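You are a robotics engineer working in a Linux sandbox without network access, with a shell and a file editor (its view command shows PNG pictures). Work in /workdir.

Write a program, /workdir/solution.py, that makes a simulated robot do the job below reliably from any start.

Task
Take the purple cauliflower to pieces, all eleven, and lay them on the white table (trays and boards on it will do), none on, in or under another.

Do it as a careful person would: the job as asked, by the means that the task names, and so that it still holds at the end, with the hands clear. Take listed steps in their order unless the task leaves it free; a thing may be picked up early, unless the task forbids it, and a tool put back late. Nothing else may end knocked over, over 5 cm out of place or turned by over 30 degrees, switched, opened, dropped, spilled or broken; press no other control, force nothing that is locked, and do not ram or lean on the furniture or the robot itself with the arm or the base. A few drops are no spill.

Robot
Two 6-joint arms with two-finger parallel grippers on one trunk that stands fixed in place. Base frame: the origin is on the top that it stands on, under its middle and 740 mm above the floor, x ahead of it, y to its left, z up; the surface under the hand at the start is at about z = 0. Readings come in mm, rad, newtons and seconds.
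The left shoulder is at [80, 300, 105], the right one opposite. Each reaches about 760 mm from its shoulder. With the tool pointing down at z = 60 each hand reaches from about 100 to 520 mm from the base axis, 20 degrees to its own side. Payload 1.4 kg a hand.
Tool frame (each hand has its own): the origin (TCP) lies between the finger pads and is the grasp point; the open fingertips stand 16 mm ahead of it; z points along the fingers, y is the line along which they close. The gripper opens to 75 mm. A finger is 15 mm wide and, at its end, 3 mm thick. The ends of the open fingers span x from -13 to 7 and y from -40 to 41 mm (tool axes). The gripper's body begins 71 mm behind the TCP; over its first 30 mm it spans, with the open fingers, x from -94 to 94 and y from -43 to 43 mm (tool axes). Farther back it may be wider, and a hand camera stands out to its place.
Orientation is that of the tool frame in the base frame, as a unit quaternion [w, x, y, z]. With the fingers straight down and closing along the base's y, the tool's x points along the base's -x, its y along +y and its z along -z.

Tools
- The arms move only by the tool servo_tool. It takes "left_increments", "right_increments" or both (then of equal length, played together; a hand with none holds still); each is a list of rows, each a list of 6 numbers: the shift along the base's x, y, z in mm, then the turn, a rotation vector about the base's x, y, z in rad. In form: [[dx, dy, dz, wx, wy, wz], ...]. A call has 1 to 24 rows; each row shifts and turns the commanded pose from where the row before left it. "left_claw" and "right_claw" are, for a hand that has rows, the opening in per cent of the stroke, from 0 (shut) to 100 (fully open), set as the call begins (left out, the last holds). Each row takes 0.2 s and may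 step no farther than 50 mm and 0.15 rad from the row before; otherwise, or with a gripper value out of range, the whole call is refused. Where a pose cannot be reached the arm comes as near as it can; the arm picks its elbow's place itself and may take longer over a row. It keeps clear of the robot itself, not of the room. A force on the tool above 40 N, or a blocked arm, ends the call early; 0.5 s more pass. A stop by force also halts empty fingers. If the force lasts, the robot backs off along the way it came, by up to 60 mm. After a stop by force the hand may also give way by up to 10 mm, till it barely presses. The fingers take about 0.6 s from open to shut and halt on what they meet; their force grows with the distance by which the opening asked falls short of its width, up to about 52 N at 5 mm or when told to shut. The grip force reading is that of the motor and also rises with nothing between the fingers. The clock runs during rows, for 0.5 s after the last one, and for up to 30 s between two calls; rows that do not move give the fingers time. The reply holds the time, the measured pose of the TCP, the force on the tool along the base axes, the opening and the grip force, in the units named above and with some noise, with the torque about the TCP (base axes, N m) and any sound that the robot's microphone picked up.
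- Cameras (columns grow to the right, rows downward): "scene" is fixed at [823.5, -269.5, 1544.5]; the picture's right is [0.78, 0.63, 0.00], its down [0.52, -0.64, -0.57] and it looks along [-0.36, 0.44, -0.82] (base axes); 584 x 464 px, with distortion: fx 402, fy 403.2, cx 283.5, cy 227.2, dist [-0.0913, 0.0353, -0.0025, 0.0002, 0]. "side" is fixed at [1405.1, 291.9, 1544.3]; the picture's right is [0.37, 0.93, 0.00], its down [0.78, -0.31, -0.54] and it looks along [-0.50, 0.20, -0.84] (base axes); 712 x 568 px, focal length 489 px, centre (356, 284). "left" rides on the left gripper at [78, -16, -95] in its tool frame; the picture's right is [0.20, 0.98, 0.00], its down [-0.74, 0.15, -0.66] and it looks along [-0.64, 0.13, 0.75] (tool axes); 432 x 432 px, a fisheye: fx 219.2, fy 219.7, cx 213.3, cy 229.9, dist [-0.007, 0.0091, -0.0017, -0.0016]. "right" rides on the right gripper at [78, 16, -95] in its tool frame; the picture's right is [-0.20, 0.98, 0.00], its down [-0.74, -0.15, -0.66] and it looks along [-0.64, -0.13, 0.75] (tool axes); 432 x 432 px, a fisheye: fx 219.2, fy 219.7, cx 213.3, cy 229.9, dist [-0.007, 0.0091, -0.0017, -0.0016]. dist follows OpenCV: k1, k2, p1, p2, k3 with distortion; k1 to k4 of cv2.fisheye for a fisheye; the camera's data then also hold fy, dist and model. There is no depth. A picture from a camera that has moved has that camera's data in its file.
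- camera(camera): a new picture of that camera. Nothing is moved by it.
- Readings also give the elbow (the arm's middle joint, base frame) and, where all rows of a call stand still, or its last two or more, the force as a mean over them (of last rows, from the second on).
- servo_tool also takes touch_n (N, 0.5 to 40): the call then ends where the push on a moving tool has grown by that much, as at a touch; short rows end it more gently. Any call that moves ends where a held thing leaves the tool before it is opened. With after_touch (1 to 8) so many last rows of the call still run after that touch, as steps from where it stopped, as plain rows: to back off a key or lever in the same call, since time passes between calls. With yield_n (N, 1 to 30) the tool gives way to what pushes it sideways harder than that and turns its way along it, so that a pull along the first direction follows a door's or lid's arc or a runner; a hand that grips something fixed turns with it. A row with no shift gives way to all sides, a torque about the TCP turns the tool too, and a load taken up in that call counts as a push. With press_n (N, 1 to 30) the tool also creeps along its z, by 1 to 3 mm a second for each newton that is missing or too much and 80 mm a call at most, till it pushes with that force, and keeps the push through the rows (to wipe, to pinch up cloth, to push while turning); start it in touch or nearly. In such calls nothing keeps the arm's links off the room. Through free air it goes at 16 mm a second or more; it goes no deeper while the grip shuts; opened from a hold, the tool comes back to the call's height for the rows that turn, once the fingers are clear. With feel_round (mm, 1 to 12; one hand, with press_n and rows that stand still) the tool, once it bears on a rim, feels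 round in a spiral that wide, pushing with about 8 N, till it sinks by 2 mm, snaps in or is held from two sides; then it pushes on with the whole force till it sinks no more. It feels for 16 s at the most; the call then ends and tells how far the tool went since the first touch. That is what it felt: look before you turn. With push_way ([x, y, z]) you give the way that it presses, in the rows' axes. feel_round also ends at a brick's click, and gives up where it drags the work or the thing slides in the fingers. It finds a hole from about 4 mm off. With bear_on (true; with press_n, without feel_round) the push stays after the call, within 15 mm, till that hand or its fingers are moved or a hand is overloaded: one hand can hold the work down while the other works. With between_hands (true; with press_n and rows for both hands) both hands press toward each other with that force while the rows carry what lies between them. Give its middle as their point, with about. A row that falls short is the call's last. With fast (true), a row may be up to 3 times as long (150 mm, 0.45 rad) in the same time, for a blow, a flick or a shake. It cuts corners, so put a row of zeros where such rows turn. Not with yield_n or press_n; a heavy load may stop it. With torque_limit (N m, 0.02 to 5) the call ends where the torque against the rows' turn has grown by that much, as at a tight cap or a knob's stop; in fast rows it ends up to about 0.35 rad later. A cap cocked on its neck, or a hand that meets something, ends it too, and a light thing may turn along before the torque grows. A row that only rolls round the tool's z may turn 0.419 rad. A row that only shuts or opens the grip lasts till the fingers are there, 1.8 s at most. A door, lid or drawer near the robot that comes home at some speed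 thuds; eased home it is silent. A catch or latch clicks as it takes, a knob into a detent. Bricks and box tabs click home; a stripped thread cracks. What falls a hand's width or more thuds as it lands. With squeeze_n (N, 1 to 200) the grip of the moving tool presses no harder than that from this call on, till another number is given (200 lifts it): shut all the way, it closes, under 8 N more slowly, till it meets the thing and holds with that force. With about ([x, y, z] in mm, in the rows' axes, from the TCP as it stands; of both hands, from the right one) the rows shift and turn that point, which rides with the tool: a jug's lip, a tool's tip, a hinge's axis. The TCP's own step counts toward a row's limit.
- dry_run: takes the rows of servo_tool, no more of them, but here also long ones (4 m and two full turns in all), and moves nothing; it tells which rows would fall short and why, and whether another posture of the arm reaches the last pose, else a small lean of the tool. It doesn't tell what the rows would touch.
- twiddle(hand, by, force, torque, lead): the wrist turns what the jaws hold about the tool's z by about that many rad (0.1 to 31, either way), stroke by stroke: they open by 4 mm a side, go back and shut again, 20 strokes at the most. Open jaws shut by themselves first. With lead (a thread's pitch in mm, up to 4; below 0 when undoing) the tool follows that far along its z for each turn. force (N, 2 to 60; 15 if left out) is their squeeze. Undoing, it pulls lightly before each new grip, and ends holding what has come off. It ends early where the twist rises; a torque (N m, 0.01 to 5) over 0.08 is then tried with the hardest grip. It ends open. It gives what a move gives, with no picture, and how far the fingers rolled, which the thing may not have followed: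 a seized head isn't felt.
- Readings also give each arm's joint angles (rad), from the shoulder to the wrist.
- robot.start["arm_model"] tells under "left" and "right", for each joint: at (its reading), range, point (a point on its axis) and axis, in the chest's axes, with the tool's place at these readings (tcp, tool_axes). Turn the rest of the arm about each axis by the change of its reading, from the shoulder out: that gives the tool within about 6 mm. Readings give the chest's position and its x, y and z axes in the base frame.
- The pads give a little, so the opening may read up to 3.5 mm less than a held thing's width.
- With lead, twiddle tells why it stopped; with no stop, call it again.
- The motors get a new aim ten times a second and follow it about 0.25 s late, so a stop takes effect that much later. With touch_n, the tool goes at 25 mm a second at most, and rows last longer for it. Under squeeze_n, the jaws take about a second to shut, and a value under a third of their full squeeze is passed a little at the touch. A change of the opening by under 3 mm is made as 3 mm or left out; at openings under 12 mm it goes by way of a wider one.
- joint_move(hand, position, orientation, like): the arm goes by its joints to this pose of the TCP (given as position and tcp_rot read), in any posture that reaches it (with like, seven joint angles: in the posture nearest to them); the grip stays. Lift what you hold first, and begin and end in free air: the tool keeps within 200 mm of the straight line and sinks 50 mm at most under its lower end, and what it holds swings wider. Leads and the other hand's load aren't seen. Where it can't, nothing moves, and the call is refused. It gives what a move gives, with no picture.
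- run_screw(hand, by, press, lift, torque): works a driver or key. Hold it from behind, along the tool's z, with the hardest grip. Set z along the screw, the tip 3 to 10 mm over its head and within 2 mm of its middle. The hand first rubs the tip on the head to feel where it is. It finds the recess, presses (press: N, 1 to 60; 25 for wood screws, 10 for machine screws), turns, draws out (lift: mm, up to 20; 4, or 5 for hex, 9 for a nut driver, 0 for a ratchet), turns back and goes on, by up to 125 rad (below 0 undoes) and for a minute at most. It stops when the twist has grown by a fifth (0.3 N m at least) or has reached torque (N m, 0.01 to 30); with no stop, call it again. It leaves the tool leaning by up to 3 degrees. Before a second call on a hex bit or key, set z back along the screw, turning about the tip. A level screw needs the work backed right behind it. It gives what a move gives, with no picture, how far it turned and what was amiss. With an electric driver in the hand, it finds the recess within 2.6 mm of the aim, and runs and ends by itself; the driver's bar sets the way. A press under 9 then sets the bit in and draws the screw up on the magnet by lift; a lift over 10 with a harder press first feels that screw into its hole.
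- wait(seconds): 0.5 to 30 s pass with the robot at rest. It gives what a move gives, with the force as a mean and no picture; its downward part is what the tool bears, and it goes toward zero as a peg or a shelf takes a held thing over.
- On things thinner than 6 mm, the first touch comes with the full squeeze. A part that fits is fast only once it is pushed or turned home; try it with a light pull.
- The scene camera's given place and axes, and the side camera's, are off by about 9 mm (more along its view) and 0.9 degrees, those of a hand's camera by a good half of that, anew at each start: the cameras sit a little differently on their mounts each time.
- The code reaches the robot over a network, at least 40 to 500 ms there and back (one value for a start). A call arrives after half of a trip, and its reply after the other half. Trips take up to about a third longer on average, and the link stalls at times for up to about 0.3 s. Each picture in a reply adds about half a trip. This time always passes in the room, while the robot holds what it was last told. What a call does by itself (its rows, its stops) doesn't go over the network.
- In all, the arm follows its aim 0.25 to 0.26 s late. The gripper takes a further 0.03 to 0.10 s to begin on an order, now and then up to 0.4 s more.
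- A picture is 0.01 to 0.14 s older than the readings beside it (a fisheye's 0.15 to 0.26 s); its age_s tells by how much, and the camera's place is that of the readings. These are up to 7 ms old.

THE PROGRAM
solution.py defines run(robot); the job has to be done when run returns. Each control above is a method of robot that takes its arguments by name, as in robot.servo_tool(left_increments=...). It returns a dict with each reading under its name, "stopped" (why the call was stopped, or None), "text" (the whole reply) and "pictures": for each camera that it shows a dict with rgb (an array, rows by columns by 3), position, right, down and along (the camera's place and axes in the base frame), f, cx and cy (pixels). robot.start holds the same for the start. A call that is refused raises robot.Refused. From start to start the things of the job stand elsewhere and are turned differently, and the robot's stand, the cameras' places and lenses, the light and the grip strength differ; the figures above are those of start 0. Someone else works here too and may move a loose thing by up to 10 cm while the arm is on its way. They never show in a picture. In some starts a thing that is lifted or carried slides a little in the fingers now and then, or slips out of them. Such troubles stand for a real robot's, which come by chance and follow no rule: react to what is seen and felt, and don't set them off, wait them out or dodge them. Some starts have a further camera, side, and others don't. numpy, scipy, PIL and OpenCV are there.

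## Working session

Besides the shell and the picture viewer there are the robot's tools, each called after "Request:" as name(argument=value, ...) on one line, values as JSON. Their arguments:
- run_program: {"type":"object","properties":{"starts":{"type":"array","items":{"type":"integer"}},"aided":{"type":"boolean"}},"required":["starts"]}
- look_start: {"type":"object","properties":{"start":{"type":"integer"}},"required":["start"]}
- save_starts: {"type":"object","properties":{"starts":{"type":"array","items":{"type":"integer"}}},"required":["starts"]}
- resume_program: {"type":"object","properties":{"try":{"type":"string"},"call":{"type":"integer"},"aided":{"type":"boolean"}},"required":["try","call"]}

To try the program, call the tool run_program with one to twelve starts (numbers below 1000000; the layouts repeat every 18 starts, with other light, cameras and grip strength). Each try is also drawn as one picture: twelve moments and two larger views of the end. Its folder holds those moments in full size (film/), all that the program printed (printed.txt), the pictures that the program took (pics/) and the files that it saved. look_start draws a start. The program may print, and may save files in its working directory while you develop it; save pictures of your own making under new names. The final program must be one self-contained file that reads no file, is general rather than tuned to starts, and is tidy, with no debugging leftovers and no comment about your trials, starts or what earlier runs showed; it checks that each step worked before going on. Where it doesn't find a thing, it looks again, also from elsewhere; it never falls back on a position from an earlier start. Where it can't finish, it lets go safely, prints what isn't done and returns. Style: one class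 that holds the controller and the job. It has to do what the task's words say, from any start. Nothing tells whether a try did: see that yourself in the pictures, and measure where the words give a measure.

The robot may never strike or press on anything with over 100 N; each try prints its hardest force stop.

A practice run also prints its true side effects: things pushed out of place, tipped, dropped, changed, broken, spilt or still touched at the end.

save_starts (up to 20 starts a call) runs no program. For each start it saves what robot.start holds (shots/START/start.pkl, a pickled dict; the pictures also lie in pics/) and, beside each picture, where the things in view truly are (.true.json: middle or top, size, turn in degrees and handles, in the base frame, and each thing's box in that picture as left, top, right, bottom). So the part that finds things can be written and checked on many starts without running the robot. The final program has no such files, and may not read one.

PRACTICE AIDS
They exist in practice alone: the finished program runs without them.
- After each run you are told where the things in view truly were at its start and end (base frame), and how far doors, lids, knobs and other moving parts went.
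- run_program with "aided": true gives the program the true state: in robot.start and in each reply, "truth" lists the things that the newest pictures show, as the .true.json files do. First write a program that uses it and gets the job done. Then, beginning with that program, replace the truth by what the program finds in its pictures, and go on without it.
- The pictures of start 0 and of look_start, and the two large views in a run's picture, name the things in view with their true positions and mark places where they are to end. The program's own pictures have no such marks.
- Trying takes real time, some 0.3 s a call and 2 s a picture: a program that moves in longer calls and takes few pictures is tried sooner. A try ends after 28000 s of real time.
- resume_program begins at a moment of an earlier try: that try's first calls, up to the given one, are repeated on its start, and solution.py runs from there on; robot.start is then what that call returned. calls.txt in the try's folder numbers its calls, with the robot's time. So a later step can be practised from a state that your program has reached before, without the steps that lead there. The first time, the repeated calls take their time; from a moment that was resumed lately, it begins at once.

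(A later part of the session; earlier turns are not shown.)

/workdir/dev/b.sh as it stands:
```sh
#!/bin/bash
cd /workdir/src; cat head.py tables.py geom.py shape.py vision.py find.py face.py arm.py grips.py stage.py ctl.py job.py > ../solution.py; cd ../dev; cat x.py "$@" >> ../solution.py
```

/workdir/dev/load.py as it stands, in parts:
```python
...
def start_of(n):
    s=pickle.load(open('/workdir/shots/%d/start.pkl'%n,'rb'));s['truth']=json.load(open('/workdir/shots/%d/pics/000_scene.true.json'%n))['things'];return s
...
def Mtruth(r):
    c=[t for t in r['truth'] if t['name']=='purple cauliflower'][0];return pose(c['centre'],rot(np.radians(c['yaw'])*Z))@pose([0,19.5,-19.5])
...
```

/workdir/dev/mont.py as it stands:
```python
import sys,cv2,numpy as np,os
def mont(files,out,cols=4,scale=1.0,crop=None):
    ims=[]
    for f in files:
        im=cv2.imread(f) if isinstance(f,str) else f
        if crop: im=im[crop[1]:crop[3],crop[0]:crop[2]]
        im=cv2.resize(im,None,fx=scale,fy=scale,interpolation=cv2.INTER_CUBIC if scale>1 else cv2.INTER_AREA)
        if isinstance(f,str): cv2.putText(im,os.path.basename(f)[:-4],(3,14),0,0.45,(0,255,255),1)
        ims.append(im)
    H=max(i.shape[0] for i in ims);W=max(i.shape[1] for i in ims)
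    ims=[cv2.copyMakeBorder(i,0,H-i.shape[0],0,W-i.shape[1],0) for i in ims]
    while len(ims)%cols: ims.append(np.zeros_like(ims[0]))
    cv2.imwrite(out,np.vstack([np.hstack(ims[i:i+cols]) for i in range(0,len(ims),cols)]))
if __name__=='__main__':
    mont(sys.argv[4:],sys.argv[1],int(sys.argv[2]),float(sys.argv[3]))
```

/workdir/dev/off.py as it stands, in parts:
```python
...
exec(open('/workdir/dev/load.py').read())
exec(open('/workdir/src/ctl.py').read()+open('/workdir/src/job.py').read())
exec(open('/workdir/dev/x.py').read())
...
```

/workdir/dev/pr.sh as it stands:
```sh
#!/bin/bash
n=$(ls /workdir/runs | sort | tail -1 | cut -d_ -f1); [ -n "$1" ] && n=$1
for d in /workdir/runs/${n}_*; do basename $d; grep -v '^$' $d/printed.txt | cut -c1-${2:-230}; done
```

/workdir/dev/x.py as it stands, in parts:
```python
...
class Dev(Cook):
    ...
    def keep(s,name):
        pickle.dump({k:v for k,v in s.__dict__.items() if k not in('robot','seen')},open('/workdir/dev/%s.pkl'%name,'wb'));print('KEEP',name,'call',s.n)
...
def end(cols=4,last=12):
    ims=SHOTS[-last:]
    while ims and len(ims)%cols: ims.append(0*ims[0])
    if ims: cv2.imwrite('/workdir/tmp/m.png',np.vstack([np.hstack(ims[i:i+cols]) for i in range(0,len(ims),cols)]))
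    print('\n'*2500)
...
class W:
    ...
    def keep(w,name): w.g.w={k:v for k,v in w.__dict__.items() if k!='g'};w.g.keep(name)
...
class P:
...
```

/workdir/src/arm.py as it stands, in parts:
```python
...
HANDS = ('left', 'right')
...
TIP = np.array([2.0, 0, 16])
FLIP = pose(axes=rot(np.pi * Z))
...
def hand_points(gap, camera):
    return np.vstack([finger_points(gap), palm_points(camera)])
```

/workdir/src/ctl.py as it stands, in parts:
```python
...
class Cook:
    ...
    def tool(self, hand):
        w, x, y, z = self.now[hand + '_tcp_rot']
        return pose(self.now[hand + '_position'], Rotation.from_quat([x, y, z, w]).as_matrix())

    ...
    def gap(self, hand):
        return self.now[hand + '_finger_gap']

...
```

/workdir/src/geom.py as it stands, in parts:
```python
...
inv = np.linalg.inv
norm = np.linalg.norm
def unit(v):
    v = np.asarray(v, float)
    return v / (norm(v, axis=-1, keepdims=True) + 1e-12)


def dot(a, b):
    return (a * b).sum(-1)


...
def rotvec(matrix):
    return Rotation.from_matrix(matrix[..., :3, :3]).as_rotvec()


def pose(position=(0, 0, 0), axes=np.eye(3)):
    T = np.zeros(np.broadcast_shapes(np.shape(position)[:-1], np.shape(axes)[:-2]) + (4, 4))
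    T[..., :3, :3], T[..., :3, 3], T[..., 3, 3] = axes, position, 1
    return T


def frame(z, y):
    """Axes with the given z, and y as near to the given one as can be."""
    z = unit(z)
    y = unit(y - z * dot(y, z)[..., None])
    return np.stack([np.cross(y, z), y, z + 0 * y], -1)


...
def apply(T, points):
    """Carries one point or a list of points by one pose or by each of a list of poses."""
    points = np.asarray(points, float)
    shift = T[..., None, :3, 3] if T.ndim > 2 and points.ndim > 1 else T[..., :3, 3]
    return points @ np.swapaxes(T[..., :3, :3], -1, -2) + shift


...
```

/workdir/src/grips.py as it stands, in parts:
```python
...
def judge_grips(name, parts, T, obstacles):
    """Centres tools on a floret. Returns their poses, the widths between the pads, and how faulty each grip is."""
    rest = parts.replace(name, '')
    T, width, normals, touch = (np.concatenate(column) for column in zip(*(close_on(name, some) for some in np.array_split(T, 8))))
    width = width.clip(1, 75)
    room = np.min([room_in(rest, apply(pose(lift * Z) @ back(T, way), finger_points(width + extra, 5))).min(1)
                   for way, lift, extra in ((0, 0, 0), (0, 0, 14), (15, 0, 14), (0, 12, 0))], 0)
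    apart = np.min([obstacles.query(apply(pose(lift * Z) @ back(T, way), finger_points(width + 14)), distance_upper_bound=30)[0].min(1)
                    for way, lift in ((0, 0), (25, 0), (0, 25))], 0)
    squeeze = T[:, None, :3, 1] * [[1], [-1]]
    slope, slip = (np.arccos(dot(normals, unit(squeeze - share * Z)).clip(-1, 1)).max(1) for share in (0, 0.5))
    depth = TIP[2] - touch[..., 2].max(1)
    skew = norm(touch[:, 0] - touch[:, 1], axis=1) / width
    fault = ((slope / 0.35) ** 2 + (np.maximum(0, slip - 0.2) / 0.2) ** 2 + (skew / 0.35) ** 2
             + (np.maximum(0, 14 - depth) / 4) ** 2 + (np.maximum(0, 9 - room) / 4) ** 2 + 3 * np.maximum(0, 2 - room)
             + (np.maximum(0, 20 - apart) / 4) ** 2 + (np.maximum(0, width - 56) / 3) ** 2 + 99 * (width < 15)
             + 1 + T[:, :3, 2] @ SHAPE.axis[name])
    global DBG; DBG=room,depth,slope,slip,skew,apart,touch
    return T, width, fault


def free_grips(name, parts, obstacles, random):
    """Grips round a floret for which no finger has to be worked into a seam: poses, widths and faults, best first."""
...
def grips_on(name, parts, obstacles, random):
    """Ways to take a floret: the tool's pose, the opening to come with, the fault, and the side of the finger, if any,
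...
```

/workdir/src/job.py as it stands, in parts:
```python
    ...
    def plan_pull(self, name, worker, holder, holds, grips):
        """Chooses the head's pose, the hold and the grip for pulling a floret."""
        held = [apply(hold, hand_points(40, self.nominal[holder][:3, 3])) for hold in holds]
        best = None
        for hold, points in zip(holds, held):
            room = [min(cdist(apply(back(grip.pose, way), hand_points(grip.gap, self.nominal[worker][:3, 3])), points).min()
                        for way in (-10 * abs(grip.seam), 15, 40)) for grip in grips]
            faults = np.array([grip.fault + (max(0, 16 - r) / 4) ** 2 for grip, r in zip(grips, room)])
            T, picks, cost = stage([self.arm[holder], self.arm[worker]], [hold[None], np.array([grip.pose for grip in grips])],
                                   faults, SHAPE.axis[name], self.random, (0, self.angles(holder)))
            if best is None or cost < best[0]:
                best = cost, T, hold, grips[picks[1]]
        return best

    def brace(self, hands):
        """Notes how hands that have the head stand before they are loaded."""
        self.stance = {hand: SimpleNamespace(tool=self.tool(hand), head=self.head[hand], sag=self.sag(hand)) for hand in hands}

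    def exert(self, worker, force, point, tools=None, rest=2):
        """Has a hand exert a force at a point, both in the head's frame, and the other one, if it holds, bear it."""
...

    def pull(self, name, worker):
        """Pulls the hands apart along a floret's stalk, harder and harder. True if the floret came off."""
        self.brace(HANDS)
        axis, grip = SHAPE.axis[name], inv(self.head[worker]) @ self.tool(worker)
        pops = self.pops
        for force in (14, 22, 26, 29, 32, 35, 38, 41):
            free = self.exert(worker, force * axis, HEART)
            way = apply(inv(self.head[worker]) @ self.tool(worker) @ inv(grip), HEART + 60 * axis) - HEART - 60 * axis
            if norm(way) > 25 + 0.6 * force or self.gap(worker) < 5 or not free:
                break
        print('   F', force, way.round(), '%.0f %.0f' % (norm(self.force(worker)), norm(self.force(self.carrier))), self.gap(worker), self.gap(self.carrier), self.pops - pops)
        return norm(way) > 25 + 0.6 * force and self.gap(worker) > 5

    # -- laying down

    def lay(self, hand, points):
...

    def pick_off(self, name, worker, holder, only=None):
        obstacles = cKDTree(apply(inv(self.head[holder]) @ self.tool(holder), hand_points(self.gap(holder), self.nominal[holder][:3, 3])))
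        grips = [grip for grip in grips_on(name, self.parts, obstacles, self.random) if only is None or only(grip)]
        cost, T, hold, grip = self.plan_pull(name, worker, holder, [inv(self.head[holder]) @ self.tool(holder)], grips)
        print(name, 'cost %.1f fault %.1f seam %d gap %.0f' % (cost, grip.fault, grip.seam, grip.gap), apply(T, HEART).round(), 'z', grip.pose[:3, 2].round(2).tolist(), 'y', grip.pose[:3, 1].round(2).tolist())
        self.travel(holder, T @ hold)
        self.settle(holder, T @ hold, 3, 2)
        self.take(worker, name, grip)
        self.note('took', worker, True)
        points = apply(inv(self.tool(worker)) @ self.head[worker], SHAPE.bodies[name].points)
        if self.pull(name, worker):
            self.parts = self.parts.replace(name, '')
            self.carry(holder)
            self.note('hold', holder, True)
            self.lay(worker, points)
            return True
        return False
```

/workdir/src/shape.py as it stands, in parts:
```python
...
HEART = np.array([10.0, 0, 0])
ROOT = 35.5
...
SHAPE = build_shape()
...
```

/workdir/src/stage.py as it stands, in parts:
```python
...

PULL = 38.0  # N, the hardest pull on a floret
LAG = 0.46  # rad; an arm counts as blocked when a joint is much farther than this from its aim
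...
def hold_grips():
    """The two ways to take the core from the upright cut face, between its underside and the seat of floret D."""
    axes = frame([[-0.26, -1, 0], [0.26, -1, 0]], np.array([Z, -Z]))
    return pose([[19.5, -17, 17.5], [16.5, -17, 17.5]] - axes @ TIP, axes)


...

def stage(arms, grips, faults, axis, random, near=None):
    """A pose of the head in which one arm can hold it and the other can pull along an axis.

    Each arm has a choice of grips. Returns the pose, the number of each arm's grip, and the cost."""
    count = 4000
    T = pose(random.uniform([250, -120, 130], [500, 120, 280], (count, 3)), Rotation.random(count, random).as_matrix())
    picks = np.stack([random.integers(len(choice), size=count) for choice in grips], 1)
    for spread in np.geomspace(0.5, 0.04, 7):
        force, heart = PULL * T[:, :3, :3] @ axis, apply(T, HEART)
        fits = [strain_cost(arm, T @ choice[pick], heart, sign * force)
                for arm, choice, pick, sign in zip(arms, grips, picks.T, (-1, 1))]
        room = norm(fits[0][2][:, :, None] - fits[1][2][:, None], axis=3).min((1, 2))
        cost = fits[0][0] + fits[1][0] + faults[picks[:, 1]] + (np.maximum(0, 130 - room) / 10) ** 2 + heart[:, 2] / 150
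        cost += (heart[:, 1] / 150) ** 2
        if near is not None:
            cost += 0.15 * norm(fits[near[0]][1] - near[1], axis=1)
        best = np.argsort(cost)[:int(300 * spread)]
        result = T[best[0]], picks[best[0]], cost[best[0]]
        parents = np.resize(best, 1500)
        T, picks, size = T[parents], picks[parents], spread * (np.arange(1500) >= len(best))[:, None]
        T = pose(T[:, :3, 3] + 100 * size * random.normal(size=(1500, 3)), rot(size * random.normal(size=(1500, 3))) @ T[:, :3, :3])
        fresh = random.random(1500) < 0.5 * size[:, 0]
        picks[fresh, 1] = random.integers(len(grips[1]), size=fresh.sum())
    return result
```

```bash
cd /workdir; cat src/find.py src/face.py; grep -n "^def \|^    \"\"\"" src/vision.py; cat dev/f1.py dev/f2.py; cat dev/t1.py
```

```text
def blobs(view, least):
    """The purple patches of a picture, the largest first, each as its pixels."""
    count, labels, stats, _ = cv2.connectedComponentsWithStats(view.mask)
    order = [i for i in np.argsort(-stats[:, cv2.CC_STAT_AREA]) if i and stats[i, cv2.CC_STAT_AREA] >= least]
    return [np.argwhere(labels == i)[:, ::-1].astype(float) for i in order]


def at_height(view, camera, pixels, height):
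    """Where the rays through pixels meet a level plane."""
    ways = rays(view, pixels) @ camera[:3, :3].T
    return camera[:3, 3] + ways * ((height - camera[2, 3]) / np.minimum(ways[..., 2:], -0.02))


def find_board(view, camera, near):
    """The pose of the top of the yellow board round a point, roughly; None if there is none."""
    grid = np.stack(np.meshgrid(np.arange(-240, 241, 3.0), np.arange(-240, 241, 3.0), [0]), -1)[:, :, 0] + [*near[:2], BOARD[2]]
    pixels = project(view, apply(inv(camera), grid))
    known = within(view, pixels) & (sample(view.dark + view.mask, pixels) < 0.5)
    vote = (np.clip((sample(view.yellow, pixels) - 0.22) * 10, -1, 1) * known).astype(np.float32)
    tried = []
    for turn in np.radians(np.arange(0, 180, 4)):
        inside = (np.abs((grid - grid[80, 80])[25:-25, 25:-25] @ rot(turn * Z)) < BOARD).all(-1)
        _, score, _, (u, v) = cv2.minMaxLoc(cv2.filter2D(vote, -1, inside.astype(np.float32) / inside.sum()))
        tried.append((score, pose(grid[v, u], rot(turn * Z))))
    score, B = max(tried, key=lambda item: item[0])
    return B if score > 0.25 else None


def recognise(view, camera, blob, parts, rests, board):
    """Finds the head that makes a purple patch by trying it in each resting pose at every turn round the vertical."""
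    real = np.zeros_like(view.grey)
    real[blob[:, 1].astype(int), blob[:, 0].astype(int)] = 1
    tried = []
    for rest in rests:
        for turn in np.radians(np.arange(0, 360, 15)):
            T = pose(axes=rot(turn * Z)) @ rest
            dome = apply(T, SHAPE.cells[np.isin(SHAPE.owner, list(parts))]).mean(0)
            T = pose(at_height(view, camera, blob.mean(0), dome[2]) - dome) @ T
            for again in (True, False):
                mask = render(view, inv(camera) @ T, parts)[0]
                if again and mask.any():
                    real_at, drawn_at = at_height(view, camera, [blob.mean(0), np.argwhere(mask).mean(0)[::-1]], dome[2])
                    T = pose(real_at - drawn_at) @ T
            tried.append(((mask * real).sum() / np.maximum(mask, real).sum(), T))
    best, B = (None, None, 0.0), None if board is None else inv(camera) @ board
    for _, T in sorted(tried, key=lambda item: -item[0])[:8]:
        best = max(best, track(view, inv(camera) @ T, B, parts, (10, 0.1), (20, 10, 5, 3)), key=lambda fit: fit[2])
        if best[2] > 0.7:
            break
    return best


def fingertip(view, apex, root):
    """The pixel of a dark fingertip's apex before a light ground, near where apex and root of the finger are expected."""
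    along = unit(apex - root)
    across = np.array([-along[1], along[0]])
    ahead, aside = np.arange(-45, 30, 0.25), np.arange(-32, 32.1, 0.25)
    strip = sample(cv2.GaussianBlur(view.grey, (0, 0), 0.5), apex + ahead[:, None, None] * along + aside[:, None] * across)
    light, dark, base = np.percentile(strip[-120:], 60), np.percentile(strip[:80], 8), slice(0, 40)
    for _ in range(2):
        labels, count = ndimage.label(strip < (light + dark) / 2)
        sizes = np.bincount(labels[base].ravel(), minlength=count + 2)
        finger = labels == 1 + sizes[1:].argmax()
        top = np.flatnonzero(finger.any(1)).max(initial=0)
        if not 60 < top < len(ahead) - 24:
            return None
        column = np.nonzero(finger[top - 6:top + 1])[1].mean()
        light = np.median(strip[top + 8:top + 24, max(0, int(column) - 20):int(column) + 20])
        dark, base = np.percentile(strip[top - 60:top][finger[top - 60:top]], 25), slice(top - 60, top - 20)
    return apex + ahead[top] * along + (aside[0] + 0.25 * column) * across


def true_mount(view, mount, gap):
    """Corrects a hand camera's pose in the tool's frame by where the two fingertips show; None if they do not fit."""
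    tips = np.array([[7, side * (gap / 2 + 1.3), 16] for side in (-1, 1)])
    expected = [project(view, apply(inv(mount), points)) for points in (tips, tips * [1, 1.12, 1] - 30 * Z)]
    seen = [fingertip(view, apex, root) for apex, root in zip(*expected)]
    if seen[0] is None or seen[1] is None:
        return None

    def moved(x):
        return pose(mount[:3, 3] + x[:3], rot(np.radians(x[3:])) @ mount[:3, :3])

    def misses(x):
        return np.r_[(project(view, apply(inv(moved(x)), tips)) - seen).ravel() / 0.4, x[:3] / 6, x[3:] / 0.4]

    fit = least_squares(misses, np.zeros(6))
    return moved(fit.x) if np.abs(fit.fun).max() < 3 else None


@functools.lru_cache(None)
def face_edges(parts):
    """Points round what is left of the upright cut face, and the outward direction at each."""
    drawn = np.zeros((440, 640), np.uint8)
    for name in set(parts) & set(FACE):
        cv2.fillPoly(drawn, [np.round(4 * (np.reshape(FACE[name], (-1, 2)) + [60, 10])).astype(np.int32)], 1)
    drawn = cv2.morphologyEx(drawn, cv2.MORPH_CLOSE, np.ones((5, 5)))
    rim = np.vstack([ring[::8, 0] for ring in cv2.findContours(drawn, cv2.RETR_LIST, cv2.CHAIN_APPROX_NONE)[0]])
    down, right = np.gradient(cv2.GaussianBlur(drawn.astype(np.float32), (0, 0), 4))
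    out = -unit(np.c_[sample(right, rim), np.zeros(len(rim)), sample(down, rim)])
    return np.c_[rim[:, 0] / 4 - 60, np.zeros(len(rim)), rim[:, 1] / 4 - 10], out


def track_face(view, T, parts, slack=(10.0, 0.08)):
    """Fits the head's pose in the camera's frame to the edges of its cut face. Returns it, and the share that fits."""
    points, outward = face_edges(parts)
    middle, start = points.mean(0), T
    light = cv2.GaussianBlur(np.log(view.soft + 30), (0, 0), 0.8)
    slopes = [np.gradient(light[..., colour])[::-1] for colour in range(3)]
    cream = cv2.GaussianBlur(1 - np.maximum(view.dark, view.purple > 0.11).astype(np.float32), (0, 0), 1.0)

    def seen_at(T):
        pixels = project(view, apply(T, points))
        along = unit(project(view, apply(T, points + 0.5 * np.cross(Y, outward))) - pixels)[:, ::-1] * [-1, 1]
        return pixels, along * np.sign(dot(along, project(view, apply(T, points + 0.5 * outward)) - pixels))[:, None]

    def edginess(pixels, out):
        x, y = np.moveaxis(np.round(pixels).astype(int).clip(0, np.array(light.shape[1::-1]) - 1), -1, 0)
        drop = np.array([-right[y, x] * out[..., 0] - down[y, x] * out[..., 1] for right, down in slopes])
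        twist = np.array([right[y, x] * out[..., 1] - down[y, x] * out[..., 0] for right, down in slopes])
        strength = np.maximum(drop - np.abs(twist), -0.5 * drop - np.abs(twist)).max(0).clip(0, None)
        return strength / (strength + 0.02) * sample(cream, pixels - 2.5 * out)

    def moved(T, x):
        return T @ pose(x[:3]) @ about(middle, x[3:])

    sight = unit(apply(T, middle))
    across = frame(sight, Y)[:, :2]
    sides = np.arange(-3 * slack[0], 3 * slack[0] + 0.1, 1.2)
    shifts = np.stack(np.meshgrid(sides, sides), -1).reshape(-1, 2) @ across.T
    tried = []
    for deeper in np.linspace(-2, 2, 7) * slack[0]:
        for spin in np.linspace(-1.2, 1.2, 5) * slack[1]:
            guess = pose(deeper * sight) @ about(apply(T, middle), spin * sight) @ T
            out = seen_at(guess)[1][::2]
            score = edginess(project(view, apply(guess, points[::2]) + shifts[:, None]), out).mean(1)
            tried.append((score.max(), pose(shifts[score.argmax()]) @ guess))
    fits = []
    for _, T in sorted(tried, key=lambda item: -item[0])[:4]:
        for reach in (6, 4, 3, 2):
            pixels, out = seen_at(T)
            steps = np.arange(-reach, reach + 0.1, 0.5)
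            profile = edginess(pixels[:, None] + out[:, None] * steps[:, None], out[:, None])
            share = np.clip(profile - 0.8 * profile.max(1, keepdims=True), 0, None) * (np.abs(steps - steps[profile.argmax(1), None]) < 2)
            found, weight = pixels + out * (share @ steps / (share.sum(1) + 1e-9))[:, None], profile.max(1)

            def misses(x):
                miss = dot(project(view, apply(moved(T, x), points)) - found, out)
                off = inv(start) @ moved(T, x)
                return np.r_[weight * miss / np.sqrt(1 + np.abs(miss)), (apply(off, middle) - middle) / slack[0], rotvec(off) / slack[1]]

            T = moved(T, least_squares(misses, np.zeros(6), x_scale=np.repeat([1, 0.02], 3), max_nfev=8).x)
        fits.append((T, float(edginess(*seen_at(T)).mean())))
    return max(fits, key=lambda fit: fit[1])
5:def make_view(picture):
24:def project(view, points):
25:    """Pixels of points that are given in the camera's frame."""
41:def rays(view, pixels):
42:    """Directions, in the camera's frame, in which pixels are seen."""
51:def sample(image, pixels):
56:def within(view, pixels, margin=3):
60:def contrast(image, mask, scale):
61:    """The detail of a picture at one scale inside a mask, evened out in strength."""
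68:def render(view, T, parts):
69:    """Draws the purple of the parts of a head at T in the camera's frame: its mask, its shade and the cells seen."""
84:def edge_matches(view, image, pixels, out, reach, least):
85:    """The pixels where an image falls off most steeply along the outward directions, and whether it does so enough."""
96:def outline_matches(view, T, mask, seen, reach):
97:    """Points on the drawn purple's outline, its outward direction there, and where the real outline lies, if it does."""
109:def board_matches(view, B, reach):
110:    """Likewise for the outline of the board, whose top is at B in the camera's frame."""
123:def patch_matches(real, drawn, pixels, reach):
124:    """Where the patches of the drawn picture round some pixels lie in the real one, and how alike they are."""
140:def track(view, T, B, parts, slack=(10.0, 0.08), reaches=(27, 12, 5, 3)):
141:    """Fits the poses of the head (T) and of the board that it lies on (B, or None) in the camera's frame to a picture.
def run(robot):
    g=Dev(robot);M=Mtruth(robot.start);h='left' if M[1,3]>-60 else 'right'
    g.travel(h,g.eye_pose(h,np.array([280,0,0.]),330))
    v,cam=g.picture(h);b=blobs(v,150);c=at_height(v,cam,b[0].mean(0),55);print(len(b),c,M[:3,3])
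    g.travel(h,g.eye_pose(h,c,210))
    v,cam=g.picture(h);b=blobs(v,150);T,a,n=recognise(v,cam,b[0],g.parts,[pose([0,0,12])]);g.head[h]=cam@T;print(a,n,(inv(M)@cam@T)[:3,3],np.degrees(rotvec(inv(M)@cam@T)),[m[:3,3] for m in g.mounts[h]])
    g.keep('w%d'%round(M[0,3]))
    print('\n'*2500)
def run(robot):
    g=Dev(robot,'w435');h='left';gap=48
    d=unit((np.array([458,87,0])-g.arm[h].points[0])*[1,1,0]);R=np.column_stack([np.cross(d,Z),d,Z]);goal=pose(np.array([458,87,12])-40*d-R@[20,-37,0],R)
    sc,G,path=g.turn_plan(h,[26,-43,70],[0.12,-1,0],gap,goal);print(sc,len(path),G[:3,2]*100)
    g.near(h,G,gap);g.st('near',h)
    g.line(h,g.offset(h,g.head[h]@G),4);g.st('down',h)
    g.press(h,4,-Z);g.st('press',h)
    g.jaws(h,0,8,squeeze_n=9);g.st('shut',h)
    A=g.aim[h];rel=inv(g.tool(h))@g.head[h]
    g.play({h:[M@A for M in path]},2);g.head[h]=g.tool(h)@rel;g.st('turned',h)
    g.jaws(h,gap,3);g.head[h]=g.tool(h)@rel;g.line(h,back(g.aim[h],35));g.st('off',h);print(g.head[h],goal)
    g.keep('c0')
    print('\n'*2500)
exec(open('dev/load.py').read())
rnd=np.random.default_rng(0)
R=frame([-0.2,-1,-0.27],Z);hold=pose(np.array([19,-16,15])-R@TIP,R)
print(apply(hold,[TIP+19*Y,TIP-19*Y]))
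ob=cKDTree(apply(hold,hand_points(38,np.array([78,16,-95.]))))
for order in ('GBEIACFHJ','GBEIJHFCA'):
  parts='ABCEFGHIJK'
  for n in order:
    if order[4]=='A' or n not in 'GBEI':
      t=time.time();T,w,f=free_grips(n,parts,ob,rnd);judge_grips(n,parts,T,ob)
      for i in(0,8): print(n,'f%.1f w%.0f'%(f[i],w[i]),apply(T[i],[TIP+w[i]/2*Y,TIP-w[i]/2*Y]).round().tolist(),'z',T[i,:3,2].round(2).tolist(),'room %.0f depth %.0f slope %.2f slip %.2f skew %.2f apart %.0f'%tuple(d[i] for d in DBG[:6]),'%.1fs'%(time.time()-t))
    parts=parts.replace(n,'')
```

```bash
cd /workdir; python - <<'E'
import re
p='src/stage.py';s=open(p).read()
s=s.replace("PULL = 38.0  # N, the hardest pull on a floret","PULL = 31.0  # N, the hardest pull on a floret")
s=s.replace('''def stage(arms, grips, faults, axis, random, near=None):
    """A pose of the head in which one arm can hold it and the other can pull along an axis.
''','''def root_of(name):
    return HEART + ROOT * SHAPE.axis[name]


def stage(arms, grips, faults, point, random, near=None):
    """A pose of the head in which one arm can hold it and the other can pull along its z, at a point.
''')
s=s.replace("force, heart = PULL * T[:, :3, :3] @ axis, apply(T, HEART)","force, heart = PULL * T[:, :3, 2], apply(T, point)")
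s=s.replace("cost += (heart[:, 1] / 150) ** 2","cost += (heart[:, 1] / 150) ** 2 + (1 - T[:, 2, 2]) ** 2")
open(p,'w').write(s)
p='src/job.py';s=open(p).read()
s=s.replace("faults, SHAPE.axis[name], self.random","faults, root_of(name), self.random")
a=s.index("    def pull(self");b=s.index("    # -- laying down")
s=s[:a]+'''    def pull(self, name, worker):
        """Pulls the hands apart along the head's z, harder and harder. True if the floret came off."""
        self.brace(HANDS)
        root, grip = root_of(name), inv(self.head[worker]) @ self.tool(worker)
        pops = self.pops
        for force in (12, 18, 21, 24, 27, 30, 33, 36):
            free = self.exert(worker, force * Z, root)
            moved = inv(self.head[worker]) @ self.tool(worker) @ inv(grip)
            way = apply(moved, root) - root
            print('   F', force, way.round(), np.degrees(rotvec(moved)).round(), (self.head[worker][:3, :3].T @ self.force(worker)).round(), self.gap(worker), self.gap(self.carrier), self.pops - pops)
            if norm(way) > 25 + 0.6 * force or self.gap(worker) < 5 or not free:
                break
        return norm(way) > 25 + 0.6 * force and self.gap(worker) > 5

'''+s[b:]
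s=s.replace("apply(T, HEART).round(), 'z',","apply(T, HEART).round(), 'up %.2f' % T[2, 2], 'z',")
open(p,'w').write(s)
E
cat > dev/f15.py <<'E'
def run(robot):
    g=Dev(robot,'c0_offE');h,k='left','right';VERB[0]=0
    print(g.parts)
    for n in 'IHJFA':
        ok=g.pick_off(n,h,k);print(n,ok)
        if not ok: break
        g.keep('c0_z'+n)
    end()
E
bash dev/b.sh f15.py
```

```text
(no output)
```

Request:
resume_program(try="094_start0", call=233, aided=true)

```text
start 0: the program ran to its end; ended at 405 s after 29 calls; force stops 0; side effects: cf core is still touched; picture: runs/114_start0/film.png
truly, at the start (base frame, mm): white table top [468.0, -45.0, 0.0], turned 0.0 degrees; purple cauliflower middle [436.0, 103.0, 31.0], turned 4.0 degrees; purple floret middle [498.0, 108.0, 30.0], turned 4.0 degrees; purple floret middle [487.0, 105.0, 55.0], turned 4.0 degrees; purple floret middle [488.0, 82.0, 33.0], turned 4.0 degrees; purple floret middle [461.0, 104.0, 71.0], turned 4.0 degrees; purple floret middle [467.0, 81.0, 56.0], turned 4.0 degrees; purple floret middle [464.0, 65.0, 32.0], turned 4.0 degrees; purple floret middle [435.0, 95.0, 67.0], turned 4.0 degrees; purple floret middle [438.0, 69.0, 38.0], turned 4.0 degrees; purple floret middle [417.0, 98.0, 55.0], turned 4.0 degrees; purple floret middle [419.0, 80.0, 35.0], turned 4.0 degrees; yellow parts board middle [458.0, 87.0, 6.0], turned -176.0 degrees
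truly, at the end (base frame, mm): white table top [468.0, -45.0, 0.0], turned 0.0 degrees; purple cauliflower middle [590.0, 27.0, 233.0], turned -77.0 degrees; purple floret middle [604.0, -21.0, 196.0], turned -77.0 degrees; purple floret middle [302.0, 254.0, 14.0], turned 66.0 degrees; purple floret middle [261.0, 135.0, 26.0], turned 134.0 degrees; purple floret middle [387.0, 297.0, 27.0], turned -97.0 degrees; purple floret middle [495.0, 131.0, 28.0], turned -117.0 degrees; purple floret middle [610.0, 33.0, 191.0], turned -77.0 degrees; purple floret middle [511.0, 262.0, 26.0], turned -98.0 degrees; purple floret middle [598.0, 50.0, 208.0], turned -77.0 degrees; purple floret middle [525.0, -2.0, 26.0], turned -111.0 degrees; purple floret middle [593.0, 56.0, 228.0], turned -77.0 degrees; yellow parts board middle [458.0, 87.0, 6.0], turned -176.0 degrees
```

```bash
cd /workdir; bash dev/pr.sh
```

```text
114_start0
AFHIJK
I cost 11.3 fault 2.5 seam 1 gap 56 [492.  45. 184.] up -0.05 z [0.6, 0.37, -0.71] y [0.01, -0.89, -0.46]
press tips [-32.8   9.6  67.3] [-32.8 -44.   43. ] z [0.61, 0.33, -0.72] g55.9/0 F [-2.  1.  2.] a0.63 
shut tips [-35.7   0.2  54.4] [-35.6 -27.3  40.8] z [0.59, 0.36, -0.72] g27.6/4 F [-3.  0.  1.] a0.64 
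STOP stopped in row 5 (left hand): the held thing left the tool; the commanded pose is now the 
wig tips [-36.    3.2  37.6] [-35.2 -18.3  26.6] z [0.55, 0.4, -0.74] g21.2/6 F [-1. -0.  0.] a0.59 stopped in row 5 (left hand): the held thing left 
took tips [-35.4   1.1  35.9] [-35.4 -16.9  26.7] z [0.61, 0.36, -0.71] g17.2/24 F [-1.  1.  2.] a0.60 
   F 12 [-1.  1.  9.] [-1. -2. -0.] [ -1.   1. -10.] 16.8 36.6 0
STOP stopped in row 4 (left hand): the held thing left the tool; the commanded pose is now the 
   F 18 [  7.   5. 193.] [-18. -33.  -0.] [-0.  0. -0.] 0.0 36.3 1
I False
```

View /workdir/tmp/m.png

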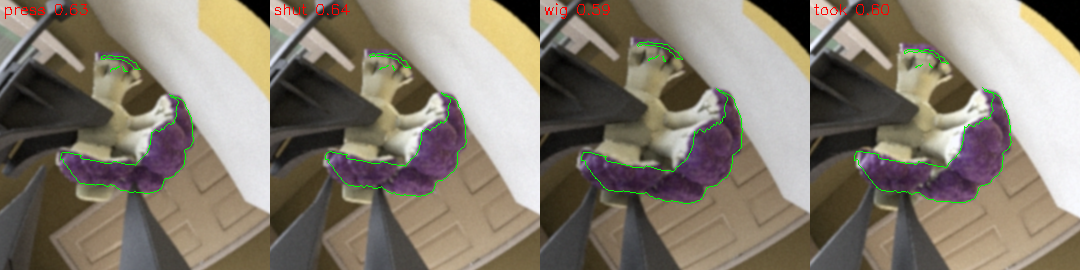

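```bash
cd /workdir; ls runs | tail -3; cat src/vision.py
```

```text
112_start0
113_start0
114_start0


# ---------------------------------------------------------------- pictures

def make_view(picture):
    rgb = np.asarray(picture['rgb']).astype(np.float32)
    soft = cv2.GaussianBlur(rgb, (0, 0), 0.7)
    white = soft[(soft.min(2) > 0.75 * soft.max(2)) & (soft.min(2) > 0.6 * np.percentile(soft, 85))]
    if len(white) > 1000:
        soft *= np.median(white.mean(1, keepdims=True) / white, 0)
    red, green, blue = soft[..., 0], soft[..., 1], soft[..., 2]
    purple = (np.minimum(red, blue) - green) / (np.maximum(red, blue) + 15)
    yellow = ((red + green) / 2 - blue) / (red + 15) * (green > 0.62 * red)
    mask = cv2.morphologyEx((purple > 0.11).astype(np.uint8), cv2.MORPH_OPEN, np.ones((2, 2)))
    return SimpleNamespace(
        grey=rgb.mean(2), soft=soft, purple=purple, yellow=yellow,
        mask=cv2.morphologyEx(mask, cv2.MORPH_CLOSE, np.ones((7, 7))),
        dark=((soft.max(2) < 0.42 * np.percentile(soft, 85)) & (purple < 0.11)).astype(np.float32),
        focal=np.array([picture['f'], picture.get('fy', picture['f'])]), centre=np.array([picture['cx'], picture['cy']]),
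        fisheye=picture.get('model') == 'fisheye', dist=np.array(picture.get('dist', np.zeros(5)), float),
        pose=pose(picture['position'], square(np.column_stack([picture['right'], picture['down'], picture['along']]))))


def project(view, points):
    """Pixels of points that are given in the camera's frame."""
    k = view.dist
    if view.fisheye:
        off = np.hypot(points[..., 0], points[..., 1]) + 1e-9
        angle = np.arctan2(off, points[..., 2])
        a = np.minimum(angle ** 2, 2.0)
        flat = points[..., :2] * (angle * (1 + a * (k[0] + a * (k[1] + a * (k[2] + a * k[3])))) / off)[..., None]
    else:
        x, y = points[..., 0] / points[..., 2], points[..., 1] / points[..., 2]
        r = np.minimum(x * x + y * y, 2.0)
        gain = 1 + r * (k[0] + r * (k[1] + r * k[4]))
        flat = np.stack([x * gain + 2 * k[2] * x * y + k[3] * (r + 2 * x * x),
                         y * gain + 2 * k[3] * x * y + k[2] * (r + 2 * y * y)], -1)
    return flat * view.focal + view.centre


def rays(view, pixels):
    """Directions, in the camera's frame, in which pixels are seen."""
    want = flat = (np.asarray(pixels, float) - view.centre) / view.focal
    for _ in range(8):
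        size = norm(flat, axis=-1, keepdims=True) + 1e-9
        way = np.concatenate([flat * np.sin(size) / size, np.cos(size)] if view.fisheye else [flat, size * 0 + 1], -1)
        flat = flat + want - (project(view, way) - view.centre) / view.focal
    return unit(way)


def sample(image, pixels):
    pixels = np.asarray(pixels, float)
    return ndimage.map_coordinates(image, [pixels[..., 1], pixels[..., 0]], order=1, mode='nearest')


def within(view, pixels, margin=3):
    return ((pixels > margin) & (pixels < np.array(view.grey.shape[::-1]) - 1 - margin)).all(-1)


def contrast(image, mask, scale):
    """The detail of a picture at one scale inside a mask, evened out in strength."""
    def blur(values, sigma):
        return cv2.GaussianBlur(values * mask, (0, 0), sigma) / (cv2.GaussianBlur(mask, (0, 0), sigma) + 1e-4)
    detail = blur(image, 0.3 * scale) - blur(image, 1.2 * scale)
    return detail / (np.sqrt(blur(detail ** 2, 2 * scale)) + 0.03)


def render(view, T, parts):
    """Draws the purple of the parts of a head at T in the camera's frame: its mask, its shade and the cells seen."""
    eye = inv(T)[:3, 3]
    facing = (unit(eye - SHAPE.cells) * SHAPE.normals).sum(1)
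    seen = np.flatnonzero(np.isin(SHAPE.owner, list(parts)) & (facing > -0.1))
    for name in parts:
        hidden = hidden_by(SHAPE.bodies[name], SHAPE.cells[seen] + 2 * SHAPE.normals[seen], eye)
        seen = seen[~hidden | (SHAPE.owner[seen] == name)]
    seen = seen[np.argsort(-norm(SHAPE.cells[seen] - eye, axis=1))]
    corners = np.round(16 * project(view, apply(T, SHAPE.nodes))).astype(np.int32)[SHAPE.quads[seen]]
    shade = np.zeros_like(view.grey)
    for quad, value in zip(corners, 1 + SHAPE.shade[seen]):
        cv2.fillConvexPoly(shade, quad, value, cv2.LINE_4, 4)
    return (shade > 0).astype(np.float32), shade, seen, facing[seen]


def edge_matches(view, image, pixels, out, reach, least):
    """The pixels where an image falls off most steeply along the outward directions, and whether it does so enough."""
    steps = np.arange(-reach - 2, reach + 2.1, 0.5)
    line = pixels[:, None] + out[:, None] * steps[:, None]
    values = sample(cv2.GaussianBlur(image.astype(np.float32), (0, 0), 1.0), line)
    drop = values[:, :-8] - values[:, 8:]
    best = (drop * (1 - 0.25 * np.abs(steps[4:-4]) / reach)).argmax(1)
    near = np.clip(drop - 0.6 * drop[np.arange(len(drop)), best, None], 0, None) * (np.abs(np.arange(drop.shape[1]) - best[:, None]) < 5)
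    found = pixels + out * (near @ steps[4:-4] / (near.sum(1) + 1e-9))[:, None]
    return found, (near.max(1, initial=0) > 0.4 * least) & (sample(view.dark, found + 3 * out) < 0.5) & within(view, found)


def outline_matches(view, T, mask, seen, reach):
    """Points on the drawn purple's outline, its outward direction there, and where the real outline lies, if it does."""
    points = SHAPE.nodes[np.unique(SHAPE.quads[seen])]
    pixels = project(view, apply(T, points))
    soft = cv2.GaussianBlur(cv2.morphologyEx(mask, cv2.MORPH_CLOSE, np.ones((7, 7))), (0, 0), 2.0)
    level = sample(soft, pixels)
    rim = np.flatnonzero((level < 0.68) & within(view, pixels) & (sample(ndimage.maximum_filter(view.dark, 5), pixels) < 0.5))
    rim = rim[np.argsort(level[rim])]
    rim = rim[np.unique(pixels[rim] // 5, axis=0, return_index=True)[1]]
    out = -unit(np.stack([sample(slope, pixels[rim]) for slope in np.gradient(soft)[::-1]], -1))
    return points[rim], out, *edge_matches(view, view.mask, pixels[rim], out, reach, 0.55)


def board_matches(view, B, reach):
    """Likewise for the outline of the board, whose top is at B in the camera's frame."""
    eye, points, outward = inv(B)[:3, 3], [], []
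    for way in (X, Y, -X, -Y):
        edge = way * BOARD - Z * BOARD * (eye @ way > np.abs(way) @ BOARD)
        points.append(edge + np.linspace(-0.9, 0.9, 25)[:, None] * np.cross(Z, way) * BOARD)
        outward.append(np.tile(way, (25, 1)))
    points, outward = np.vstack(points), np.vstack(outward)
    pixels = project(view, apply(B, points))
    out = unit(project(view, apply(B, points + np.cross(Z, outward))) - pixels)[:, ::-1] * [-1, 1]
    found, good = edge_matches(view, view.yellow.clip(0, None), pixels, out, reach, 0.17)
    return points, out, found, good & (sample(view.mask, found + 3 * out) < 0.5) & within(view, pixels)


def patch_matches(real, drawn, pixels, reach):
    """Where the patches of the drawn picture round some pixels lie in the real one, and how alike they are."""
    half = 8 + reach // 3
    pad = half + reach
    real, drawn = np.pad(real, pad), np.pad(drawn, pad)
    found, alike = pixels.copy(), np.zeros(len(pixels))
    for i, (x, y) in enumerate(np.round(pixels).astype(int) + pad):
        score = cv2.matchTemplate(real[y - pad:y + pad + 1, x - pad:x + pad + 1],
                                  drawn[y - half:y + half + 1, x - half:x + half + 1], cv2.TM_CCORR_NORMED)
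        _, best, _, (u, v) = cv2.minMaxLoc(score)
        if 0 < u < 2 * reach and 0 < v < 2 * reach:
            low, high = score[[v, v - 1], [u - 1, u]], score[[v, v + 1], [u + 1, u]]
            found[i] += np.array([u, v]) - reach + 0.5 * (high - low) / (2 * best - low - high + 1e-9)
            alike[i] = best
    return found, alike


def track(view, T, B, parts, slack=(10.0, 0.08), reaches=(27, 12, 5, 3)):
    """Fits the poses of the head (T) and of the board that it lies on (B, or None) in the camera's frame to a picture.

    Returns both, and the share of the head's outline that fits."""
    start, light, real_mask = T, np.log(view.grey + 10), view.mask.astype(np.float32)
    middle = np.mean([SHAPE.bodies[name].middle for name in parts], 0)
    trust = np.r_[np.repeat(1 / np.array(slack), 3), 0.02, 0.02, 2]
    for reach in reaches:
        mask, shade, seen, facing = render(view, T, parts)
        edge, out, found, good = outline_matches(view, T, mask, seen, reach)
        if good.sum() < 8:
            return start, B, 0.0
        cells = SHAPE.cells[seen[facing > 0.3]]
        pixels = project(view, apply(T, cells))
        pick = np.flatnonzero(within(view, pixels) & (sample(ndimage.minimum_filter(mask, 7), pixels) > 0.5))
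        pick = pick[np.unique(pixels[pick] // (9 + reach // 3), axis=0, return_index=True)[1]]
        scale = 2.8 + 0.08 * reach
        real, drawn = contrast(light, real_mask, scale) * real_mask, contrast(shade, mask, scale) * mask
        spots, alike = patch_matches(real, drawn, pixels[pick], reach)
        matches = [(edge, out, found, 0.6 * good)]
        matches += [(cells[pick], np.tile(way, (len(pick), 1)), spots, np.clip(3 * (alike - 0.45), 0, 1)) for way in np.eye(2)]
        rim = board_matches(view, T if B is None else B, reach + 2)
        matches.append((*rim[:3], rim[3] * (B is not None)))
        points, ways, targets, weight = (np.concatenate(column) for column in zip(*matches))
        on_board = np.arange(len(points)) >= len(points) - len(rim[0])
        for width in np.geomspace(reach, 0.7 + reach / 20, 12):
            plane = T if B is None else B
            there, pivot = np.where(on_board[:, None], apply(plane, points), apply(T, points)), apply(T, middle)
            now = project(view, there)
            slopes = 10 * np.stack([((project(view, there + 0.1 * way) - now) * ways).sum(1) for way in (X, Y, Z)], 1)
            miss = ((targets - now) * ways).sum(1)
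            off = np.where(on_board | (np.arange(len(points)) < len(edge)), miss, norm(targets - now, axis=1))
            w = weight / (1 + (off / width) ** 2) / max(1, width / 3)
            turning = np.cross(there - pivot, slopes)
            sliding = np.c_[slopes @ plane[:3, :2], turning @ plane[:3, 2]] * on_board[:, None]
            back = np.r_[apply(start, middle) - pivot, rotvec(start[:3, :3] @ T[:3, :3].T), 0, 0, 0]
            rows = np.vstack([np.c_[slopes, turning, sliding] * w[:, None], np.diag(trust)])
            step = np.linalg.lstsq(rows, np.r_[miss * w, back * trust], rcond=None)[0]
            motion = pose(step[:3]) @ about(pivot, step[3:6])
            T = motion @ T
            if B is not None:
                B = motion @ pose(B[:3, :2] @ step[6:8]) @ about(pivot, step[8] * B[:3, 2]) @ B
    pixel = norm(apply(T, middle)) / view.focal[0]
    return T, B, float(np.mean(good / (1 + (miss[:len(edge)] / max(1.5, 1.2 / pixel)) ** 2)))
```

```bash
cd /workdir; python - <<'E'
p='src/grips.py';s=open(p).read()
old=s[s.index("    slope, slip = ("):s.index("    depth = TIP[2]")]
new='''    slope = np.arccos(dot(normals, squeeze).clip(-1, 1)).max(1)
    along = squeeze * squeeze[..., 2:]
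    slip = np.min([np.arccos(dot(normals, unit(squeeze - 0.45 * along - 0.9 * np.array([[share], [1 - share]]) * (Z - along))).clip(-1, 1)).max(1)
                   for share in np.linspace(0.1, 0.9, 5)], 0)
'''
s=s.replace(old,new).replace("(np.maximum(0, slip - 0.2) / 0.2) ** 2","(np.maximum(0, slip - 0.3) / 0.15) ** 2").replace("(slope / 0.35) ** 2","(slope / 0.4) ** 2")
open(p,'w').write(s)
E
cat > dev/t1.py <<'E'
exec(open('dev/load.py').read())
rnd=np.random.default_rng(0)
hold=hold_grips()[int(sys.argv[1])]
ob=cKDTree(apply(hold,hand_points(38,np.array([78,16,-95.]))))
for n,parts in (('G','ABCEFGHIJK'),('B','ABCEFHIJK'),('E','ACEFHIJK'),('I','ACFHIJK')):
    T,w,f=free_grips(n,parts,ob,rnd);judge_grips(n,parts,T,ob);seen=[]
    for i in range(60):
        if any(abs(T[i,:3,1]@T[j,:3,1])>.93 for j in seen) or len(seen)>2: continue
        seen.append(i);print(n,i,'f%.1f w%.0f'%(f[i],w[i]),apply(T[i],[TIP+w[i]/2*Y,TIP-w[i]/2*Y]).round().tolist(),'z',T[i,:3,2].round(2).tolist(),'room %.0f depth %.0f slope %.2f slip %.2f skew %.2f apart %.0f'%tuple(d[i] for d in DBG[:6]))
E
python dev/t1.py 0; python dev/t1.py 1 | tail -6
```

```text
G 0 f6.2 w54 [[-16.0, 4.0, 60.0], [-25.0, -49.0, 52.0]] z [-0.3, 0.19, -0.93] room 2 depth 11 slope 0.21 slip 0.37 skew 0.15 apart 17
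G 11 f11.4 w51 [[-1.0, 3.0, 62.0], [-28.0, -39.0, 54.0]] z [-0.44, 0.42, -0.79] room 1 depth 10 slope 0.24 slip 0.40 skew 0.30 apart 17
G 49 f21.5 w31 [[-18.0, -35.0, 64.0], [11.0, -23.0, 62.0]] z [-0.26, 0.44, -0.86] room 4 depth 1 slope 0.45 slip 0.74 skew 0.11 apart 20
B 0 f7.1 w39 [[75.0, 7.0, 40.0], [45.0, 7.0, 64.0]] z [-0.49, 0.62, -0.62] room 2 depth 10 slope 0.22 slip 0.48 skew 0.07 apart 21
B 1 f7.7 w46 [[59.0, 9.0, 37.0], [31.0, -20.0, 60.0]] z [-0.67, 0.04, -0.74] room 2 depth 10 slope 0.39 slip 0.49 skew 0.06 apart 24
B 4 f8.4 w43 [[86.0, -29.0, 29.0], [72.0, 11.0, 35.0]] z [-0.02, 0.15, -0.99] room 5 depth 18 slope 0.36 slip 0.57 skew 0.19 apart 13
E 0 f8.4 w45 [[35.0, -18.0, 50.0], [-2.0, -42.0, 60.0]] z [-0.52, 0.57, -0.64] room 2 depth 11 slope 0.29 slip 0.52 skew 0.18 apart 17
E 1 f8.8 w40 [[60.0, -66.0, 33.0], [59.0, -27.0, 43.0]] z [0.39, 0.25, -0.89] room 1 depth 18 slope 0.32 slip 0.37 skew 0.03 apart 18
E 2 f9.3 w42 [[50.0, -63.0, 40.0], [36.0, -28.0, 59.0]] z [0.37, 0.56, -0.75] room 2 depth 8 slope 0.10 slip 0.46 skew 0.17 apart 22
I 0 f8.0 w28 [[-12.0, 8.0, 55.0], [-35.0, 6.0, 40.0]] z [0.45, 0.5, -0.74] room 7 depth 11 slope 0.56 slip 0.61 skew 0.31 apart 18
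I 1 f8.1 w39 [[-26.0, 6.0, 40.0], [-40.0, -29.0, 35.0]] z [0.23, 0.04, -0.97] room 6 depth 11 slope 0.50 slip 0.63 skew 0.05 apart 17
I 5 f9.2 w34 [[-18.0, 7.0, 54.0], [-42.0, -11.0, 37.0]] z [0.19, 0.51, -0.84] room 7 depth 12 slope 0.52 slip 0.64 skew 0.38 apart 17
E 0 f9.3 w42 [[50.0, -63.0, 40.0], [36.0, -28.0, 59.0]] z [0.37, 0.56, -0.75] room 2 depth 8 slope 0.10 slip 0.46 skew 0.17 apart 23
E 1 f10.0 w45 [[44.0, -22.0, 42.0], [0.0, -31.0, 52.0]] z [-0.26, 0.37, -0.89] room 3 depth 15 slope 0.32 slip 0.69 skew 0.01 apart 26
E 7 f12.0 w43 [[34.0, -22.0, 49.0], [0.0, -47.0, 60.0]] z [-0.51, 0.38, -0.77] room 3 depth 7 slope 0.29 slip 0.66 skew 0.20 apart 18
I 0 f8.9 w40 [[-25.0, 8.0, 47.0], [-40.0, -26.0, 33.0]] z [0.21, 0.3, -0.93] room 4 depth 11 slope 0.53 slip 0.56 skew 0.09 apart 15
I 1 f9.0 w29 [[-11.0, -27.0, 45.0], [-36.0, -19.0, 32.0]] z [0.02, -0.83, -0.56] room 4 depth 7 slope 0.16 slip 0.47 skew 0.41 apart 16
I 6 f10.2 w44 [[2.0, -23.0, 57.0], [-20.0, 9.0, 36.0]] z [0.83, 0.23, -0.51] room 2 depth 9 slope 0.47 slip 0.49 skew 0.28 apart 21
```

```bash
cd /workdir; cat > dev/t2.py <<'E'
exec(open('dev/load.py').read())
s=start_of(0);M=Mtruth(s)
t=[x for x in s['truth'] if 'purple' in x['name']]
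print(t[1])
for n,x in zip('KABCDEFGHIJ',t):
    c=apply(inv(M),x['centre']);h=np.array(x['size'])/2;P=SHAPE.bodies[n].points
    print(n,(c-h).round(),(c+h).round(),' model',P.min(0).round(),P.max(0).round())
E
python dev/t2.py; ls runs/114_start0/pics | tail -5
```

```text
{'name': 'purple floret', 'centre': [498.0, 108.0, 30.0], 'size': [46.0, 38.0, 35.0], 'yaw': 4.0, 'tilt': 0, 'foot_top_z': [12.0, 47.0], 'box': [280, 342, 288, 352]}
K [-46. -39.   0.] [46.  0. 39.]  model [-46. -39.   0.] [48.  0. 38.]
A [ 39. -38.   1.] [85.  0. 36.]  model [ 40. -36.   0.] [86.  0. 37.]
B [ 27. -42.  18.] [75. -0. 68.]  model [ 26. -45.  16.] [76. -0. 69.]
C [ 26. -69.   0.] [ 74. -19.  42.]  model [ 26. -69.   0.] [ 74. -16.  43.]
D [  3. -40.  32.] [48. -0. 88.]  model [  5. -42.  30.] [48. -0. 86.]
E [  6. -70.  18.] [ 53. -18.  70.]  model [  5. -69.  16.] [ 53. -17.  71.]
F [  4. -87.   0.] [ 46. -31.  40.]  model [  5. -86.   0.] [ 45. -30.  43.]
G [-18. -54.  27.] [15. -1. 84.]  model [-21. -54.  26.] [15. -0. 84.]
H [-17. -81.   0.] [ 16. -27.  52.]  model [-22. -81.   0.] [ 17. -25.  56.]
I [-35. -45.  19.] [-4. -1. 68.]  model [-35. -45.  17.] [-4. -0. 71.]
J [-34. -66.   1.] [ -3. -16.  46.]  model [-35. -66.   0.] [ -4. -16.  48.]
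292_left.png
294_left.json
294_left.png
299_left.json
299_left.png
```

```bash
cd /workdir; python - <<'E'
p='src/job.py';s=open(p).read()
s=s.replace("def pick_off(self, name, worker, holder, only=None):","def pick_off(self, name, worker, holder, grips=None):")
s=s.replace("grips = [grip for grip in grips_on(name, self.parts, obstacles, self.random) if only is None or only(grip)]","grips = grips or grips_on(name, self.parts, obstacles, self.random)")
s=s.replace("print('   F', force,","if force > 15: print('   F', force,")
open(p,'w').write(s)
E
cat >> dev/x.py <<'E'
def fixed(a,b,z,extra=14,seam=0):
    a,b=np.array(a,float),np.array(b,float);y=unit(a-b);z=unit(np.array(z)-y*(y@z));R=frame(z,y)
    return [SimpleNamespace(pose=pose((a+b)/2-A@TIP,A),gap=norm(a-b)+extra,fault=2,seam=seam*s) for s,A in((1,R),(-1,R@FLIP[:3,:3]))]
E
cat > dev/f15.py <<'E'
def run(robot):
    g=Dev(robot,'c0_offE');h,k='left','right';VERB[0]=0
    ok=g.pick_off('I',h,k,fixed([-5,-17,34],[-33,-17,22],[0.38,0.25,-0.9],14));print(ok)
    if ok:
      g.keep('c0_zI')
      for n in 'HJFA':
        ok=g.pick_off(n,h,k);print(n,ok)
        if not ok: break
        g.keep('c0_z'+n)
    end()
E
bash dev/b.sh f15.py
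```

```text
(no output)
```

Request:
resume_program(try="094_start0", call=233, aided=true)

```text
start 0: the program ran to its end; ended at 396 s after 24 calls; force stops 0; side effects: cf core is still touched; picture: runs/115_start0/film.png
truly, at the start (base frame, mm): white table top [468.0, -45.0, 0.0], turned 0.0 degrees; purple cauliflower middle [436.0, 103.0, 31.0], turned 4.0 degrees; purple floret middle [498.0, 108.0, 30.0], turned 4.0 degrees; purple floret middle [487.0, 105.0, 55.0], turned 4.0 degrees; purple floret middle [488.0, 82.0, 33.0], turned 4.0 degrees; purple floret middle [461.0, 104.0, 71.0], turned 4.0 degrees; purple floret middle [467.0, 81.0, 56.0], turned 4.0 degrees; purple floret middle [464.0, 65.0, 32.0], turned 4.0 degrees; purple floret middle [435.0, 95.0, 67.0], turned 4.0 degrees; purple floret middle [438.0, 69.0, 38.0], turned 4.0 degrees; purple floret middle [417.0, 98.0, 55.0], turned 4.0 degrees; purple floret middle [419.0, 80.0, 35.0], turned 4.0 degrees; yellow parts board middle [458.0, 87.0, 6.0], turned -176.0 degrees
truly, at the end (base frame, mm): white table top [468.0, -45.0, 0.0], turned 0.0 degrees; purple cauliflower middle [513.0, -65.0, 96.0], turned -103.0 degrees; purple floret middle [503.0, -115.0, 62.0], turned -103.0 degrees; purple floret middle [302.0, 254.0, 14.0], turned 66.0 degrees; purple floret middle [261.0, 135.0, 26.0], turned 134.0 degrees; purple floret middle [387.0, 297.0, 27.0], turned -97.0 degrees; purple floret middle [495.0, 131.0, 28.0], turned -117.0 degrees; purple floret middle [515.0, -63.0, 50.0], turned -103.0 degrees; purple floret middle [511.0, 262.0, 26.0], turned -98.0 degrees; purple floret middle [512.0, -44.0, 68.0], turned -103.0 degrees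; purple floret middle [495.0, -41.0, 103.0], turned -103.0 degrees; purple floret middle [517.0, -36.0, 88.0], turned -103.0 degrees; yellow parts board middle [458.0, 87.0, 6.0], turned -176.0 degrees
```

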